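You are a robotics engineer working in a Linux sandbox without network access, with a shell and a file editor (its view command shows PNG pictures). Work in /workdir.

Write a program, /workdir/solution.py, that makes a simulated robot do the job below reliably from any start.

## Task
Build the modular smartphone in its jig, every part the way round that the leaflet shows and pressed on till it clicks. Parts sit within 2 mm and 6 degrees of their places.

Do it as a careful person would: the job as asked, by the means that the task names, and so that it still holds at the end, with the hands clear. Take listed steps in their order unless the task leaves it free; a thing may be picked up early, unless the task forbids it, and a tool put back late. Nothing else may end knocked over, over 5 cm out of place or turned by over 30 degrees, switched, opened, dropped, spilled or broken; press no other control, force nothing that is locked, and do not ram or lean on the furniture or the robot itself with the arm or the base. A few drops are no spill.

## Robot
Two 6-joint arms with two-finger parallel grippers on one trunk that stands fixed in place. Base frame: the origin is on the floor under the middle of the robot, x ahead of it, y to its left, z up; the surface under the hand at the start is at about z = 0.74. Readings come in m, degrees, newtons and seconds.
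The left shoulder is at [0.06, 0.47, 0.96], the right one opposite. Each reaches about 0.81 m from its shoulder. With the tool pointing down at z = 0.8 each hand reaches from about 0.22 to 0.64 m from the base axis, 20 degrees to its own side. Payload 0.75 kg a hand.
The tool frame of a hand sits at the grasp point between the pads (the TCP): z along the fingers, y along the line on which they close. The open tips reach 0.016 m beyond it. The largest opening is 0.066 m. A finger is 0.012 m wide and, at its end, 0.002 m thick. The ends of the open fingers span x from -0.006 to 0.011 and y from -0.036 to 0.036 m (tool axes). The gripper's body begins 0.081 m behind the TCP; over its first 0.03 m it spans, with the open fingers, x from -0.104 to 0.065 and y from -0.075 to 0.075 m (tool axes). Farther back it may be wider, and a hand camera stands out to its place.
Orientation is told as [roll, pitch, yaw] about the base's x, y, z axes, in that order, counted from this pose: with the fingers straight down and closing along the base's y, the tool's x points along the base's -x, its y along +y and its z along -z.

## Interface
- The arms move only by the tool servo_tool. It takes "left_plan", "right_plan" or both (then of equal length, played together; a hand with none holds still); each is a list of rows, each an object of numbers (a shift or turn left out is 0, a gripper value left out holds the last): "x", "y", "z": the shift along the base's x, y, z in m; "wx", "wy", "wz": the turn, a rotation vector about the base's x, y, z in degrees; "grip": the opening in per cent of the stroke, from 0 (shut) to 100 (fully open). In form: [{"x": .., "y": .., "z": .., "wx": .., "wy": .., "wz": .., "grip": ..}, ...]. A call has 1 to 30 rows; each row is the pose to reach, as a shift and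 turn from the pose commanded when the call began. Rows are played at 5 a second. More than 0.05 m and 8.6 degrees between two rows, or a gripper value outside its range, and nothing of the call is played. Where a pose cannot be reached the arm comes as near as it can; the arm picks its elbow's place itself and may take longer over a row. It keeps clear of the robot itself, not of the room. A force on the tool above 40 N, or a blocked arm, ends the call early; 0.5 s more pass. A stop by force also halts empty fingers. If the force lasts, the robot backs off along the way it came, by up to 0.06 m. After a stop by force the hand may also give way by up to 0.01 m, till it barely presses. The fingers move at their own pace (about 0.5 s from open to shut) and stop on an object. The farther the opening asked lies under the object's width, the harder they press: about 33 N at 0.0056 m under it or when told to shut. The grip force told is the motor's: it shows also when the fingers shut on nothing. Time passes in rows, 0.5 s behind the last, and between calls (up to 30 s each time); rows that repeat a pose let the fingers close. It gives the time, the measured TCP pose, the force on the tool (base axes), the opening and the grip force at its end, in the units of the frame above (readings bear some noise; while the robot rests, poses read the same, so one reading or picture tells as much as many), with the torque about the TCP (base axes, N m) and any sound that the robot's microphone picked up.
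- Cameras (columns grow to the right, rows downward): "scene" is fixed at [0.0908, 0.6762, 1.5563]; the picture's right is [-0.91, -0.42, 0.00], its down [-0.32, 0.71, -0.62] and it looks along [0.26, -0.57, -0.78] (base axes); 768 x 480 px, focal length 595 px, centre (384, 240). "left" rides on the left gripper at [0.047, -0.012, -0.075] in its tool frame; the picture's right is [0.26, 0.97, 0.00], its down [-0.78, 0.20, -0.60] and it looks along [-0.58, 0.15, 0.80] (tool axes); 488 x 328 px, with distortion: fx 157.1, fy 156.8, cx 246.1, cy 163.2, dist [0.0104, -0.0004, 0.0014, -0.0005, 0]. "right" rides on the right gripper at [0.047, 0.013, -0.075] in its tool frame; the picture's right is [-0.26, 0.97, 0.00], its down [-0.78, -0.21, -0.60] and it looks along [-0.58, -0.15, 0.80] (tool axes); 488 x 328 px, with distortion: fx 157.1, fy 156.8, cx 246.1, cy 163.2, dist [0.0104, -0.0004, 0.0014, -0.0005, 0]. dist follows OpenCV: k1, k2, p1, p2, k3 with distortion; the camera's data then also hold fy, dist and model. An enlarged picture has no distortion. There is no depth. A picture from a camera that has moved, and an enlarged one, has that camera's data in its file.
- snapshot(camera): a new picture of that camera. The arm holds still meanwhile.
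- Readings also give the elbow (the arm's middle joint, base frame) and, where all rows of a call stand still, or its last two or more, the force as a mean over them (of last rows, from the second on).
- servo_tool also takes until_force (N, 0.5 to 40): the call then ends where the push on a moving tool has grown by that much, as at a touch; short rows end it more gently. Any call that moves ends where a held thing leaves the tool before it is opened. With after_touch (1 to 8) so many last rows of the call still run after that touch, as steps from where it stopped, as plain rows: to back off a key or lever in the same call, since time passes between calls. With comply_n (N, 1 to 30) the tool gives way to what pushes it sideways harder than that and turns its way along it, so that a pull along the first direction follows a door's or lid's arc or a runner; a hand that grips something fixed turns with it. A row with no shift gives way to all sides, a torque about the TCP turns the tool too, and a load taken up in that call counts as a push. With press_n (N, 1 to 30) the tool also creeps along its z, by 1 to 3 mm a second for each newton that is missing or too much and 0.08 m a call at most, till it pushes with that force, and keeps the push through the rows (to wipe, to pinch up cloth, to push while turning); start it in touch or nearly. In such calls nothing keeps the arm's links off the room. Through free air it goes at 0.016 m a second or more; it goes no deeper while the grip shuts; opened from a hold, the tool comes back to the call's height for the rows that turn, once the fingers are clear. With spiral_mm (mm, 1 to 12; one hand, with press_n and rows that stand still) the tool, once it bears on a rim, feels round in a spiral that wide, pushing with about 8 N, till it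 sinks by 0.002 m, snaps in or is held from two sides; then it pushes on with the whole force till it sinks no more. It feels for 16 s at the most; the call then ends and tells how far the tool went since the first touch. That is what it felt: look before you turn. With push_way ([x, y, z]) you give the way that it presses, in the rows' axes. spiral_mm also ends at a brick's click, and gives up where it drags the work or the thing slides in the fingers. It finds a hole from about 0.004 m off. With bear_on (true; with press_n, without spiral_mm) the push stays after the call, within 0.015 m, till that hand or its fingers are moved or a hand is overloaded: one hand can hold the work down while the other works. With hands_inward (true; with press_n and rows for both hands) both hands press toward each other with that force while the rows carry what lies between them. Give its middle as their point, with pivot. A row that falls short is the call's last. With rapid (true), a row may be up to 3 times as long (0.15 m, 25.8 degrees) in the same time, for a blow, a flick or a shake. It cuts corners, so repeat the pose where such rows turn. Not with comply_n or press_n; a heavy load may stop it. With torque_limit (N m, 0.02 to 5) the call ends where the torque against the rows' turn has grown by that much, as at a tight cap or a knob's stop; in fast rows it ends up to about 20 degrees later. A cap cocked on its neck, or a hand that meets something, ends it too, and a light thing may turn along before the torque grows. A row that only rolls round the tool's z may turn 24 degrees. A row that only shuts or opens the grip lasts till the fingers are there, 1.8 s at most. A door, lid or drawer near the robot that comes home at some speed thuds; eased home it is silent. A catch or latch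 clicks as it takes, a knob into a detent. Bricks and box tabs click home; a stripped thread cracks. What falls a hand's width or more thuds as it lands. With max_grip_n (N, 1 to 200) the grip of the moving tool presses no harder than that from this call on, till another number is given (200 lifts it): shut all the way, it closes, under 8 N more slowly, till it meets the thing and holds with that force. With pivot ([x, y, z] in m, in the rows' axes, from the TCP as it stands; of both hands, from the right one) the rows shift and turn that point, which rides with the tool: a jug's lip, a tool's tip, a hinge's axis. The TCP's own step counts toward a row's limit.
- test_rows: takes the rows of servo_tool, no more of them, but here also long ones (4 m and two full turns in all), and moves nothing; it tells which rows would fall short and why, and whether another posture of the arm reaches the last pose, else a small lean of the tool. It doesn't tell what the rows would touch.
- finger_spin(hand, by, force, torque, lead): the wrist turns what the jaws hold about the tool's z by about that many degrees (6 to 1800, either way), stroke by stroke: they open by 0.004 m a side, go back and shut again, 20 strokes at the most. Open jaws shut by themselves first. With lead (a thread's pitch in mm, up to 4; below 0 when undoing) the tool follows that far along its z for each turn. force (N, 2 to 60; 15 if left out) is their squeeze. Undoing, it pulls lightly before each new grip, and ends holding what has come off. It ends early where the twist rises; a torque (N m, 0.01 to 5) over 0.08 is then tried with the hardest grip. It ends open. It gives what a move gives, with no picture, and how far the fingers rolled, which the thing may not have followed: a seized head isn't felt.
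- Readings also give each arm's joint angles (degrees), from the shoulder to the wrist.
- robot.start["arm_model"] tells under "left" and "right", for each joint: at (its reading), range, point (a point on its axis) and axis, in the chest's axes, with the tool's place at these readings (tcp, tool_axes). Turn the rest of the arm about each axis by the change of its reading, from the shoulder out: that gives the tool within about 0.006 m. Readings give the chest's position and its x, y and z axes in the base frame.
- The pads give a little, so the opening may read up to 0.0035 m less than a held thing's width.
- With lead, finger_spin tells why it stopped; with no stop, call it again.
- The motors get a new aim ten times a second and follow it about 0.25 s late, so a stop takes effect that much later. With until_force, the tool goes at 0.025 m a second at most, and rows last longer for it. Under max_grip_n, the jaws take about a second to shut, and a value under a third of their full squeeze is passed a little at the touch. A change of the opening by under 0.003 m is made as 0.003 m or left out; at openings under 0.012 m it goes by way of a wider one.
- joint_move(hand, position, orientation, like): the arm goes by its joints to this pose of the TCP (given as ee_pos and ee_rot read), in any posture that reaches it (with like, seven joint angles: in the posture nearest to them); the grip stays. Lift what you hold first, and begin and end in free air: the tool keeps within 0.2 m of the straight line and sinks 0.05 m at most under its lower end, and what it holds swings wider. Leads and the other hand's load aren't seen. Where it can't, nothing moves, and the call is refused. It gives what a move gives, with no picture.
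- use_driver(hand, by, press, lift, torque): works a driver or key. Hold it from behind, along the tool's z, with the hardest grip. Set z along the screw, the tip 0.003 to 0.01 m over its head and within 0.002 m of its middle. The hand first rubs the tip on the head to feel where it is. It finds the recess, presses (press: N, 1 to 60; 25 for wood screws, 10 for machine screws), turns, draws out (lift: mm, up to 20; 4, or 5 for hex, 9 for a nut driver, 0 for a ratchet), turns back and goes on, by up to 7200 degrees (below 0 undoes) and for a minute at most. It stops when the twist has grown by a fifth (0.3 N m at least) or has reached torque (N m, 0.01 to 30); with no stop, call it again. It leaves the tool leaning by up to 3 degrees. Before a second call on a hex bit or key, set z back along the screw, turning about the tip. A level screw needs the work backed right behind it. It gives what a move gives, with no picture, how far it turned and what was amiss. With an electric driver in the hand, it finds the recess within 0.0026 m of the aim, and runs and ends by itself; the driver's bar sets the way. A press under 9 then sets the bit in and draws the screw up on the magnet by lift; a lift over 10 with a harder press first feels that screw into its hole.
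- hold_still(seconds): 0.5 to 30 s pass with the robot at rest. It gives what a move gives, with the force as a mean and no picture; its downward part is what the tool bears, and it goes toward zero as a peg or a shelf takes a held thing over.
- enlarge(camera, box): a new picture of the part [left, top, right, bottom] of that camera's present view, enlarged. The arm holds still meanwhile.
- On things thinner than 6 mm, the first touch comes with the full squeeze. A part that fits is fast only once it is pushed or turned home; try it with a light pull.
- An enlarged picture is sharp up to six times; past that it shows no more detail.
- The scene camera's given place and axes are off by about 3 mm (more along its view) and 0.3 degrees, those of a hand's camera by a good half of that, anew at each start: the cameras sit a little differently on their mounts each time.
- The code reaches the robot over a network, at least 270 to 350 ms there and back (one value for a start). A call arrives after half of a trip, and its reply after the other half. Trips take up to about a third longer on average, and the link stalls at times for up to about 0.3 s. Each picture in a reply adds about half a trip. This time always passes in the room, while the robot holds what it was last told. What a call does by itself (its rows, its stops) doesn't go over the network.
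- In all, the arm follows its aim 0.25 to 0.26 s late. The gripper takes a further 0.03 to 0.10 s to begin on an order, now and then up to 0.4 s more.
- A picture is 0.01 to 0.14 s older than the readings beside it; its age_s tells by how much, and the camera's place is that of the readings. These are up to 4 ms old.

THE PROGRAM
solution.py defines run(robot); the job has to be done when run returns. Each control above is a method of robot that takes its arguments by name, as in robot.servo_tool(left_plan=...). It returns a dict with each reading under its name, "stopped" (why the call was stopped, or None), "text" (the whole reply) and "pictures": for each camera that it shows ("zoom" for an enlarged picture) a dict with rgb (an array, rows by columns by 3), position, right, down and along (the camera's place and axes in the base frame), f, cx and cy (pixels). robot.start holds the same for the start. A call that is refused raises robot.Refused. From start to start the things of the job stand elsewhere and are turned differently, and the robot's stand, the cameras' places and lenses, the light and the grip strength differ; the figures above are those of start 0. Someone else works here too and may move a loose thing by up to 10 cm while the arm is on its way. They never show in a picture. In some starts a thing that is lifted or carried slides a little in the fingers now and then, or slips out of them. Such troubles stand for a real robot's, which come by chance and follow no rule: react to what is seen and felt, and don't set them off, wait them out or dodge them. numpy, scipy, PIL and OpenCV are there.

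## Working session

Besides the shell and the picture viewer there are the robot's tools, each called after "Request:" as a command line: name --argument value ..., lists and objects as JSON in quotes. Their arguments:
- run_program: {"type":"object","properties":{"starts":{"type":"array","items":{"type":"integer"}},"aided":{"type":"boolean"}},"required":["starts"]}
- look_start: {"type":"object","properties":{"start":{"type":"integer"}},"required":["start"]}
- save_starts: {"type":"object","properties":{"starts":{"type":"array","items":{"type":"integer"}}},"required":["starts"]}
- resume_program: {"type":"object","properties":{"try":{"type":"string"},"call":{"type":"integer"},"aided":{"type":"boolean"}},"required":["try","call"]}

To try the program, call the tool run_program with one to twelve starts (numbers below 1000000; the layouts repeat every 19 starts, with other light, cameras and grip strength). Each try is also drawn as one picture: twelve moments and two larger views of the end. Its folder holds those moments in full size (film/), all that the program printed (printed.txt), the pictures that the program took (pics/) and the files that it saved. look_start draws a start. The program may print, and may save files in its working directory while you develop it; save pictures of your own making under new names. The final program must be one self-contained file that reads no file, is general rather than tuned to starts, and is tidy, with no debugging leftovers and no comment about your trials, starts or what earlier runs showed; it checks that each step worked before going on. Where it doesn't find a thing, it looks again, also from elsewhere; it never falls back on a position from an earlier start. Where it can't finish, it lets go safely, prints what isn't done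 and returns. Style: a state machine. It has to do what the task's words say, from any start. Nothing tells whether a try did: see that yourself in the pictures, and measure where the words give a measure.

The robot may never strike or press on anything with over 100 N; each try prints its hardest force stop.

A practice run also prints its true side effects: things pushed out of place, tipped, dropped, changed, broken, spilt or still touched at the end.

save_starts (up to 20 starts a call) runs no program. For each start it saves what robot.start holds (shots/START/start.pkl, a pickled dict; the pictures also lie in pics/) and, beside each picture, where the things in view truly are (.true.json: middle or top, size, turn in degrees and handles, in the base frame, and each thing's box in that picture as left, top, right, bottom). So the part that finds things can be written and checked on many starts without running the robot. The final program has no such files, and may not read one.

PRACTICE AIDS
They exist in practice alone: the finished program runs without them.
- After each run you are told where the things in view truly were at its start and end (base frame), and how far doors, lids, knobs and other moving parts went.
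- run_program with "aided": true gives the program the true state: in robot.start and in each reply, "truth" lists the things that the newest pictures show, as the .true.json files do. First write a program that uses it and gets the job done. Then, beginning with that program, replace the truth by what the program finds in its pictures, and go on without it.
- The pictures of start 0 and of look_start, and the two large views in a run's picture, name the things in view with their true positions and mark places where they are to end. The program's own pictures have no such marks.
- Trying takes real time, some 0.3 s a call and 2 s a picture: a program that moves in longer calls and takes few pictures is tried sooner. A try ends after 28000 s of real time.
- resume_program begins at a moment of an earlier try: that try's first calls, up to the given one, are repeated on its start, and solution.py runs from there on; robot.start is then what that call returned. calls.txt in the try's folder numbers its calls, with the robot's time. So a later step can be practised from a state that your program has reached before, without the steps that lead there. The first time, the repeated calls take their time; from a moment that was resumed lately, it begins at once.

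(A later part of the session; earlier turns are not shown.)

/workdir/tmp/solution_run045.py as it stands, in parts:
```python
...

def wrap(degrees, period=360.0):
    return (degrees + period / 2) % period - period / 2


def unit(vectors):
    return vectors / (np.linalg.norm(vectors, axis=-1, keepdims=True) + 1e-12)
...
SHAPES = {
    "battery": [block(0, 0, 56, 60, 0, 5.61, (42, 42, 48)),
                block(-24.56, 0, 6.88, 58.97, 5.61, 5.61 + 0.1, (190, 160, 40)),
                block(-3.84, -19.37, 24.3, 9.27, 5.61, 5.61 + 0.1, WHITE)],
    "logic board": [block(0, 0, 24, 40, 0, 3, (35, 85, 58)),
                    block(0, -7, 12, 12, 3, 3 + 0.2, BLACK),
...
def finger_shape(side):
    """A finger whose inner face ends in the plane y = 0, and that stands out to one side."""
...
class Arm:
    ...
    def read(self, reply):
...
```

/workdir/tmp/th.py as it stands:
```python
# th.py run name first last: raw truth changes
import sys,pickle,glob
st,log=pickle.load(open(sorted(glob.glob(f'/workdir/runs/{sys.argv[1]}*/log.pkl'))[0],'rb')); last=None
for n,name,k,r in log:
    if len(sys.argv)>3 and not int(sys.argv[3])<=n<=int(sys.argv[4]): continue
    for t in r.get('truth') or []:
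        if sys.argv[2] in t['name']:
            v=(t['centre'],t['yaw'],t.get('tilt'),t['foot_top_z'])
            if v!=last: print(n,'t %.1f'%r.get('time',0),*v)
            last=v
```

```bash
cd /workdir; a=$(grep -n "== plan \['back shell" runs/044_start37/log.txt | head -1 | cut -d: -f1); sed -n "$a,+38p" runs/044_start37/log.txt | cut -c1-150; python tmp/th.py 044_start37 "back shell" 790 850
```

```text
== plan ['back shell'] @801 t=1768
   route left tilt 8 width 33.4 + 15 cost 1.3 seat  from [230.03 235.09 740.2 ] yaw 76 tilt 0
== pick ['back shell'] @801 t=1768
    L travel @803 (2) [ 0.81  0.84  0.92 -0.12  0.13  0.2 ] Fz -0.5 open 48.3 r 285
      fit#1498 @804 back shell 0.97 [-2.38  3.   -0.57 -0.36 -0.39  0.21]
      fit#1499 @804 back shell 0.97 [-2.38  3.   -0.56 -0.36 -0.39  0.21]
    L settle @805 (1) [-1.06  0.56 -0.79  0.4   0.27 -0.29] Fz -1.1 open 48.3 r 280
      fit#1500 @806 back shell 0.98 [-0.49 -0.21 -0.52 -0.34 -0.38 -0.03]
      fit#1501 @806 back shell 0.98 [-0.49 -0.21 -0.52 -0.34 -0.38 -0.03]
    L settle @807 (1) [0.35 0.19 0.3  0.35 0.04 0.26] Fz 0.3 open 48.3 r 281
    L grip @808 (1) [228.25 244.36 757.65] Fz 0.9 open 32.7 r 281
      fit#1502 @810 back shell 0.20 [-0.31 -0.03  0.03  0.04  0.16 -0.5 ]
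      fit#1503 @810 back shell 0.38 [ 0.72 -0.15  0.01  0.07  0.08  0.48]
      fit#1504 @810 back shell 0.39 [ 0.75 -0.38 -0.12  0.03 -0.06  0.47]
== set_down ['back shell'] @810 t=1790
    L travel @812 (2) [ 0.51  0.03 -0.94  0.14  0.1   0.14] Fz -0.7 open 32.7 r 397
      fit#1505 @813 jig 0.48 [-0.38  0.75 -0.33  0.01  0.   -0.06]
      fit#1506 @813 jig 0.47 [-0.41  0.91 -0.48  0.01 -0.01 -0.07]
      fit#1507 @813 jig 0.46 [ 25.82 -23.5    0.64  -0.16  -0.01  -0.05]
      fit#1508 @814 back shell 0.26 [ 1.14 -0.15  0.22  0.04  0.07  0.26]
      fit#1509 @814 back shell 0.34 [ 2.44  0.1  -0.22 -0.   -0.11  0.51]
      fit#1510 @814 back shell 0.41 [ 2.42 -1.24 -0.27 -0.09 -0.39  0.34]
    L settle @816 (2) [ 0.84 -0.29  1.23 -0.13 -0.44 -0.22] Fz -0.5 open 32.7 r 398
      fit#1511 @817 jig 0.94 [ 0.75 -1.31  0.3  -0.06  0.04  0.15]
      fit#1512 @817 jig 0.94 [ 0.75 -1.31  0.3  -0.06  0.04  0.15]
      fit#1513 @818 back shell 0.31 [-0.93  0.06 -0.03 -0.02  0.09  0.5 ]
      fit#1514 @818 back shell 0.42 [ 2.56  0.16 -0.2  -0.04  0.61 -0.33]
      fit#1515 @818 back shell 0.28 [ 1.88 -1.18 -0.25 -0.09 -0.08  1.34]
   TROUBLE the part isn't seen in the fingers
== recover ['back shell'] @818 t=1808
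== put_aside ['back shell'] @819 t=1813
== lay_down ['back shell'] @819 t=1813
    L travel @821 (2) [ 0.64  1.33  0.83 -0.02  0.13 -0.14] Fz 0.1 open 32.7 r 343
    L settle @822 (1) [ 1.14 -0.13 -0.75  0.12 -0.09  0.07] Fz -1.1 open 32.7 r 345
    L land @823 (1) [-0.19 -0.59 -0.24  0.3   0.32  0.65] Fz 5.9 open 32.7 r 344
    L ease_off @824 (1) [253.   185.23 757.63] Fz -0.1 open 32.7 r 344
    L grip @825 (1) [254.01 184.94 757.58] Fz -0.7 open 41.4 r 345
== find ['back shell'] @826 t=1834
    L travel @828 (2) [-1.15 -0.55 -0.29  0.04  0.13 -0.15] Fz -1.1 open 65.7 r 349
790 t 1745.1 [0.224, 0.235, 0.751] 76.0 0 [0.74, 0.762]
808 t 1786.5 [0.224, 0.236, 0.751] 76.0 0 [0.74, 0.762]
809 t 1790.5 [0.226, 0.234, 0.782] 76.0 10 [0.765, 0.799]
811 t 1798.0 [0.354, 0.243, 0.807] -132.0 13 [0.784, 0.83]
812 t 1801.1 [0.374, 0.239, 0.793] -90.0 9 [0.776, 0.809]
815 t 1805.7 [0.372, 0.24, 0.777] -91.0 9 [0.76, 0.795]
816 t 1807.5 [0.374, 0.24, 0.778] -91.0 8 [0.762, 0.795]
817 t 0.0 [0.373, 0.24, 0.778] -91.0 8 [0.762, 0.795]
819 t 1812.6 [0.372, 0.239, 0.8] -91.0 8 [0.784, 0.817]
820 t 1820.0 [0.279, 0.183, 0.804] 106.0 10 [0.784, 0.823]
821 t 1822.2 [0.253, 0.178, 0.775] 94.0 8 [0.758, 0.792]
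822 t 1825.2 [0.254, 0.177, 0.757] 94.0 8 [0.74, 0.775]
823 t 1828.1 [0.252, 0.176, 0.751] 95.0 0 [0.74, 0.762]
824 t 1829.3 [0.251, 0.177, 0.751] 95.0 0 [0.74, 0.762]
836 t 1863.4 [0.252, 0.175, 0.782] 96.0 1 [0.769, 0.794]
837 t 0.0 [0.251, 0.176, 0.782] 96.0 1 [0.769, 0.794]
838 t 1870.8 [0.356, 0.232, 0.805] -61.0 2 [0.791, 0.819]
839 t 1873.5 [0.374, 0.24, 0.794] -90.0 1 [0.782, 0.806]
841 t 0.0 [0.374, 0.24, 0.794] -90.0 1 [0.782, 0.807]
842 t 1877.9 [0.373, 0.239, 0.778] -90.0 1 [0.767, 0.79]
845 t 1882.1 [0.374, 0.24, 0.77] -90.0 0 [0.759, 0.782]
846 t 1883.3 [0.374, 0.239, 0.77] -90.0 0 [0.759, 0.782]
849 t 1886.7 [0.374, 0.239, 0.776] -90.0 0 [0.764, 0.787]
850 t 1889.5 [0.373, 0.24, 0.771] -90.0 1 [0.759, 0.783]
```

```bash
cd /workdir; a=$(grep -n "^def unit" solution.py | cut -d: -f1); b=$(grep -n "\-\- vision" solution.py | cut -d: -f1); sed -n "$a,${b}p" solution.py; python -m pyflakes solution.py 2>&1 | head -3
```

```text
def unit(vectors):
    return vectors / (np.linalg.norm(vectors, axis=-1, keepdims=True) + 1e-12)


# ------------------------------------------------------------------ models

TABLE = 740.0
BLACK, SLATE, GREY, WHITE = (28, 28, 32), (70, 74, 84), (120, 122, 128), (200, 200, 205)
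STEEL, GOLD, NAVY, PINK = (165, 165, 168), (200, 155, 50), (25, 35, 85), (175, 130, 145)
CREAM, BOARD, BENCH, ORANGE = (190, 186, 170), (165, 163, 156), (100, 130, 155), (200, 95, 40)


class Solid:
    """A convex solid between two rings of corners. A shiny one may look light or dark;
    of a vague one only the bulk is known, so it hides things but its edges aren't used."""

    def __init__(self, low, high, colour, shiny=False, vague=False):
        self.corners = np.vstack([low, high]).astype(float)
        self.colour, self.shiny, self.vague = np.array(colour, float), shiny, vague
        self.planes = np.unique(ConvexHull(self.corners).equations.round(5), axis=0)
        n = len(low)
        edges = [(n + i, n + (i + 1) % n) for i in range(n)]
        if np.linalg.norm(self.corners[0] - self.corners[n]) > 0.35:
            edges += [(i, (i + 1) % n) for i in range(n)]
            edges += [(i, n + i) for i in range(n) if n == 4]
        self.edges = np.array(edges)


def ring(x, y, length, width, z, radius=0.0):
    """The corners of a rectangle, rounded by radius."""
    arc = np.radians(np.linspace(0, 90, 4 if radius < 3 else 8) if radius else [45])
    points = [(x + sx * (length / 2 - radius) + radius * np.cos(a + k * np.pi / 2),
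               y + sy * (width / 2 - radius) + radius * np.sin(a + k * np.pi / 2), z)
              for k, (sx, sy) in enumerate([(1, 1), (-1, 1), (-1, -1), (1, -1)]) for a in arc]
    return np.array(points)


def block(x, y, length, width, bottom, top, colour, radius=0.0, **looks):
    return Solid(ring(x, y, length, width, bottom, radius), ring(x, y, length, width, top, radius), colour, **looks)


def disc(x, y, diameter, bottom, top, colour, **looks):
    angles = np.linspace(0, 2 * np.pi, 32 if diameter > 8 else 16, endpoint=False)
    rim = np.c_[x + diameter / 2 * np.cos(angles), y + diameter / 2 * np.sin(angles), np.zeros(len(angles))]
    return Solid(rim + bottom * UP, rim + top * UP, colour, **looks)


def fence(x, y, length, width, bottom, top, colour, play=0.24, wall=1.28, bevel=1.13, **looks):
    """The four bevelled walls of a pocket for a part of that length and width."""
    section = (play, bottom), (play, top - bevel), (play + wall, top), (play + wall, bottom)
    corners = np.stack([ring(x, y, length + 2 * out, width + 2 * out, z) for out, z in section], axis=1)
    return [Solid(corners[i - 1], corners[i], colour, **looks) for i in range(4)]


def camera_module(size, height, colour, lens, glass, top):
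    return [block(0, 0, size, size, 0, height, colour, shiny=colour == STEEL),
            disc(0, 0, lens, height, top, BLACK), disc(0, 0, glass, top, top + 0.05, NAVY)]


def plug_socket(x, y, z):
    return fence(x, y, 6, 7, z, z + 1.5, BLACK) + [block(x, y, 3, 5, z, z + 0.2, GOLD)]


def contact(x, length, z, width=3.0):
    return block(x, 0, width, length, z, z + 0.1, GOLD, shiny=True)


# Each part has its origin in the middle of its underside, and the phone's axes: x along the
# phone away from its cameras, y across it toward the rear cameras.
SHAPES = {
    "battery": [block(0, 0, 56, 60, 0, 5.61, (42, 42, 48)),
                block(-24.56, 0, 6.88, 58.97, 5.61, 5.61 + 0.1, (190, 160, 40)),
                block(-3.84, -19.37, 24.3, 9.27, 5.61, 5.61 + 0.1, WHITE)],
    "logic board": [block(0, 0, 24, 40, 0, 3, (35, 85, 58)),
                    block(0, -7, 12, 12, 3, 3 + 0.2, BLACK),
                    *fence(0, -7, 18, 22, 3, 3 + 1.6, STEEL, shiny=True),
                    *plug_socket(4, 13.8, 3)],
    "silver camera": camera_module(15, 5.26, STEEL, 12.64, 7.32, 6.03),
    "gold camera": camera_module(12, 4.85, (185, 145, 45), 10, 5.96, 5.75),
    "earpiece": [block(0, 0, 8, 16, 0, 4.24, SLATE), block(0, 0, 5.73, 12.68, 4.24, 4.24 + 0.1, (120, 126, 138))],
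    "red camera": camera_module(9, 4.26, (160, 35, 30), 7.5, 4.39, 5.39),
    "chip shield": [block(0, 0, 17.5, 21.5, 0, 3.66, STEEL, shiny=True),
                    *[disc(x, y, 1.5, 3.66, 3.66 + 0.05, BLACK) for x in (-5, 5) for y in (-7, 0, 7)]],
    "vibration module": [block(0, 0, 11, 11, 0, 4.01, (170, 95, 45)), disc(0, 0, 7.3, 4.01, 4.01 + 0.1, STEEL)],
    "headphone module": [block(0, 0, 14, 8, 0, 5, (110, 55, 150)), contact(-4.99, 6.13, 5)],
    "socket board": [block(0, 0, 14, 28, 0, 3, (45, 75, 150)),
                     block(3.55, -6.97, 6.71, 7.98, 3, 5.34, STEEL, 1.0, shiny=True),
                     *plug_socket(-3.5, 3.8, 3)],
    "card reader": [block(0, 0, 18, 20, 0, 4.07, WHITE), contact(-6.77, 15.01, 4.07),
                    block(2, 0, 12.6, 15, 4.07, 4.07 + 0.1, STEEL, shiny=True)],
    "speaker": [block(0, 0, 18, 28, 0, 4.62, BLACK), contact(-6.51, 14.23, 4.62),
                block(2.17, 0, 11.15, 22.21, 4.62, 4.62 + 0.1, (135, 142, 155))],
    "flex strip": [block(0, 0, 100, 7.1, 2.29, 2.29 + 0.3, (175, 105, 35)),
                   block(0, 0, 22, 7.1, 2.29, 5.18, SLATE),
                   *[block(x, 0, 6, 7, 0, 2.29, BLACK) for x in (-50.5, 50.5)],
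                   *[block(x, 0, 6, 7, 2.29, 2.78, STEEL, shiny=True) for x in (-50.5, 50.5)]],
    "back shell": [block(0, 0, 152, 72, 0, 10.5, ORANGE, 7),
                   disc(6, 0, 34, 14.5, 21, BLACK), disc(6, 0, 24, 10.5, 14.5, BLACK, vague=True),
                   disc(6, 0, 31.5, 21, 22, BLACK),
                   *fence(-52, 22, 40, 20, 10.5, 10.5 + 1.5, ORANGE, vague=True),
                   disc(-62, 22, 11.7, 10.5, 10.5 + 0.05, (100, 100, 100)), disc(-42, 22, 8.7, 10.5, 10.5 + 0.05, (100, 100, 100))],
    "lens bezel": [block(0, 0, 40, 20, 0, 3.73, BLACK, 1.02),
                   *[disc(x, 0, d, 3.73, 3.73 + 0.2, WHITE) for x, d in ((-10, 15.11), (10, 10.1))],
                   *[disc(x, 0, d, 3.73, 3.73 + 0.3, NAVY) for x, d in ((-10, 12.32), (10, 7.39))]],
}
SIZES = {name: solids[0].corners.max(0) * (2, 2, 1) for name, solids in SHAPES.items()}

# The middles of the pockets in the frame, whose origin is the middle of its floor.
POCKETS = {
    "battery": (0, 0), "logic board": (-45, -10), "silver camera": (-62, 22), "gold camera": (-42, 22),
    "earpiece": (-66.5, -1), "red camera": (-66, -23), "vibration module": (63, -24),
    "headphone module": (62.5, 24), "socket board": (63.5, 0), "card reader": (42, 20.5), "speaker": (42, -17),
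}
FLOOR_HEIGHT = 18


def jig_shape():
    plate, rim = -4.33, -0.42
    solids = [block(0, 0, 195.12, 111.64, -FLOOR_HEIGHT, plate, CREAM, 6.02),
              block(0, 0, 153.74, 74.22, plate, plate + 0.1, (85, 82, 72)),
              *fence(0, 0, 153.74, 74.22, plate, rim, CREAM, 0, 5.18, 0),
              block(0, 0, 152, 72, plate, -0.1, BLACK, 7.56), block(0, 0, 148.03, 68.25, -0.3, 0, GREY, 5.23)]
    for side in (-1, 1):
        solids += [block(0, side * 33.6, 134, 1.2, 0, 3, SLATE, vague=True),
                   block(side * 73.6, 0, 1.2, 54, 0, 3, SLATE, vague=True)]
        solids += [disc(side * 90, y, 8, plate, plate + 1, STEEL, vague=True) for y in (-48, 48)]
    for name, (x, y) in POCKETS.items():
        length, width, _ = SIZES[name]
        solids += fence(x, y, length, width, 0, 1.7, BLACK)
        if name in ("silver camera", "gold camera", "earpiece", "red camera", "vibration module"):
            solids.append(block(x, y, 3.07, 3.07, 0, 0.1, GOLD))
        else:
            solids.append(block(x - length / 2 + 2.52, y, 3.07, 0.6 * width, 0, 0.1, GOLD))
    return solids


# Where the parts are laid out on the posts of the two boards.
BOARDS = {
    "left board": {"logic board": (60, 65), "socket board": (65, -70), "gold camera": (0, 0), "earpiece": (60, -5),
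                   "card reader": (-60, 0), "vibration module": (0, 70), "chip shield": (-60, 70), "lens bezel": (-35, -70)},
    "right board": {"silver camera": (-60, -15), "red camera": (0, -15), "speaker": (55, 65),
                    "headphone module": (60, -10), "flex strip": (0, -78)},
}
BOARD_TOP, POST_TOP = 4.24, 12.0


def board_shape(name):
    solids = [block(0, 0, 200, 230, 0, BOARD_TOP, BOARD, 8)]
    for part, (x, y) in BOARDS[name].items():
        length, width, _ = SIZES[part]
        if part == "flex strip":
            solids += [block(x + end, y, 8, 16, BOARD_TOP, POST_TOP, PINK, vague=True) for end in (-50, 50)]
        else:
            solids.append(block(x, y, max(length - 6, 5), max(width - 6, 5), BOARD_TOP, POST_TOP, PINK))
    if name == "right board":
        solids.append(block(-45, 65, 50, 54, BOARD_TOP, POST_TOP, PINK))
    return solids


SHAPES["jig"] = jig_shape()
SHAPES.update({name: board_shape(name) for name in BOARDS})
SIZES.update({name: SHAPES[name][0].corners.max(0) * (2, 2, 1) for name in ("jig", *BOARDS)})

# The fingertips' straight ends, in the tool's axes.
TIP_X, TIP_Z, TIP_WIDTH = 2.5, 16.0, 10.14


def finger_shape(side):
    """A finger whose inner face ends in the plane y = 0, and that stands out to one side."""
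    back, front = TIP_X - TIP_WIDTH / 2, TIP_X + TIP_WIDTH / 2
    end = [(back, -0.06, 15.89), (front, -0.06, TIP_Z), (7.36, 1.79, 16), (back, 1.79, 15.89)]
    middle = [(-12.46, 2.66, -12), (12.79, 1.58, -12), (12.9, 14.1, -12), (-12.46, 14.1, -12)]
    root = [(x, y, z) for z, xs, ys in ((-60, (-26, 30), (4, 42)), (-20, (-12, 16), (3, 24))) for x in xs for y in ys]
    mirror = np.array([1, side, 1])
    return [Solid(mirror * middle, mirror * end, BLACK), Solid(mirror * root[:4], mirror * root[4:], BLACK, vague=True)]


FINGERS = {side: finger_shape(side) for side in (-1, 1)}


# A part may lie upright, upside down, or on one of its sides.
FACES = [about("x", angle) for angle in (0, 180, 90, -90)] + [about("y", angle) for angle in (90, -90)]


class Body:
    def __init__(self, name, at, solids=None):
        self.name, self.pose, self.solids = name, at, solids or SHAPES[name]

    def moved(self, at):
        return Body(self.name, at, self.solids)

    @property
    def middle(self):
        return apply(self.pose, (0, 0, SIZES[self.name][2] / 2))

    @property
    def face(self):
        return max(FACES, key=lambda face: face[2] @ self.pose[2, :3])

    @property
    def upright(self):
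        return self.face is FACES[0]

    @property
    def footing(self):
        """The pose of the side on which a part lies."""
        return self.pose @ inverse(lying(self.name, self.face))

    def corners(self):
        return apply(self.pose, np.vstack([solid.corners for solid in self.solids]))

    def around(self, margin):
        """The corners of a box that leaves margin mm around the body."""
        length, width, height = SIZES[self.name]
        return apply(self.pose, np.vstack([ring(0, 0, length + 2 * margin, width + 2 * margin, z) for z in (0, height)]))


def lying(name, turn):
    """The pose of a part that is turned like that and stands on the ground with its middle over the origin."""
    middle = turn @ (0, 0, SIZES[name][2] / 2)
    return pose((-middle[0], -middle[1], -Body(name, pose(turn=turn)).corners()[:, 2].min()), turn)


def distance(points, bodies):
    """About how far each point is from the nearest of these bodies; below zero inside one."""
    nearest = np.full(points.shape[:-1], np.inf)
    for body in bodies:
        local = apply(inverse(body.pose), points)
        for solid in body.solids:
            nearest = np.minimum(nearest, (local @ solid.planes[:, :3].T + solid.planes[:, 3]).max(-1))
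    return nearest


def fingers(tool, opening):
    return [Body("finger", tool @ pose((0, side * opening / 2, 0)), FINGERS[side]) for side in (-1, 1)]


# ------------------------------------------------------------------ vision
python3.13: No module named pyflakesgrep: warning: stray \ before -
```

View /workdir/runs/045_start78/film.png

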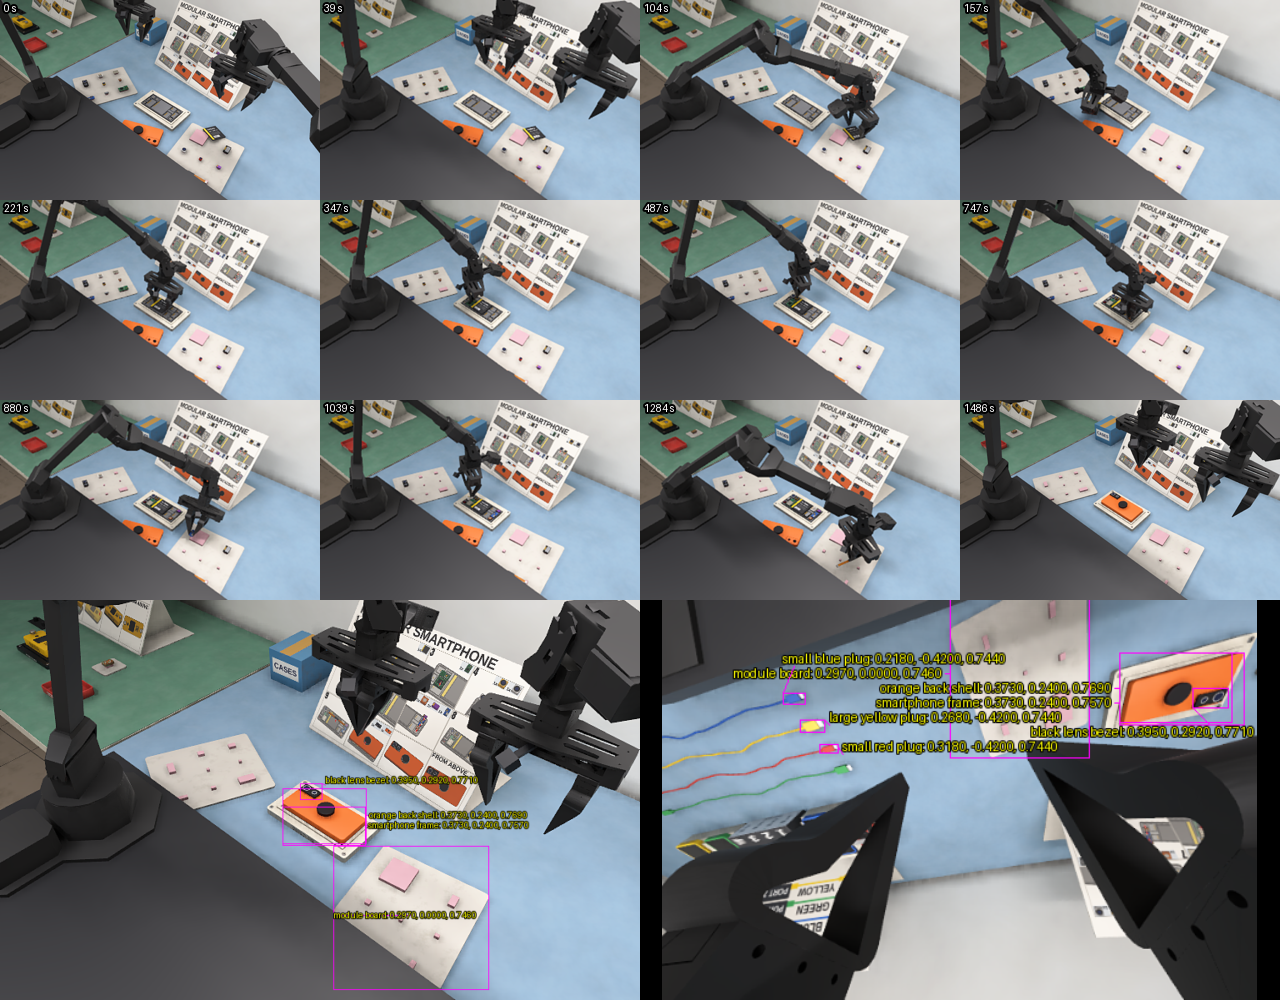

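```bash
cd /workdir; python - <<'E'
import re
s=open('tmp/solution_run045.py').read()
old='''def wrap(degrees, period=360.0):
    return (degrees + period / 2) % period - period / 2


'''
assert old in s; s=s.replace(old,'')
a,b=s.index('SHAPES = {'),s.index('SIZES = {')
s=s[:a]+re.sub(r'(?<![\w.])(\d+\.?\d*) \+ (\d+\.?\d*)',lambda m:'%g'%(float(m[1])+float(m[2])),s[a:b])+s[b:]
s=s.replace('''FINGERS = {side: finger_shape(side) for side in (-1, 1)}


''','''FINGERS = {side: finger_shape(side) for side in (-1, 1)}

''')
open('solution.py','w').write(s)
E
cp solution.py tmp/solution_run046.py; diff tmp/solution_run045.py solution.py | grep -c '^[<>]'; python - <<'E'
import sys; sys.path[:0]=['/workdir','/workdir/tmp']
import numpy as np, solution as a, solution_run045 as b
print('largest model difference',max(np.abs(x.corners-y.corners).max() for n in a.SHAPES for x,y in zip(a.SHAPES[n],b.SHAPES[n])), all(len(x.edges)==len(y.edges) for n in a.SHAPES for x,y in zip(a.SHAPES[n],b.SHAPES[n])))
E
grep -n "wrap" solution.py
```

```text
33
largest model difference 8.881784197001252e-16 True
```

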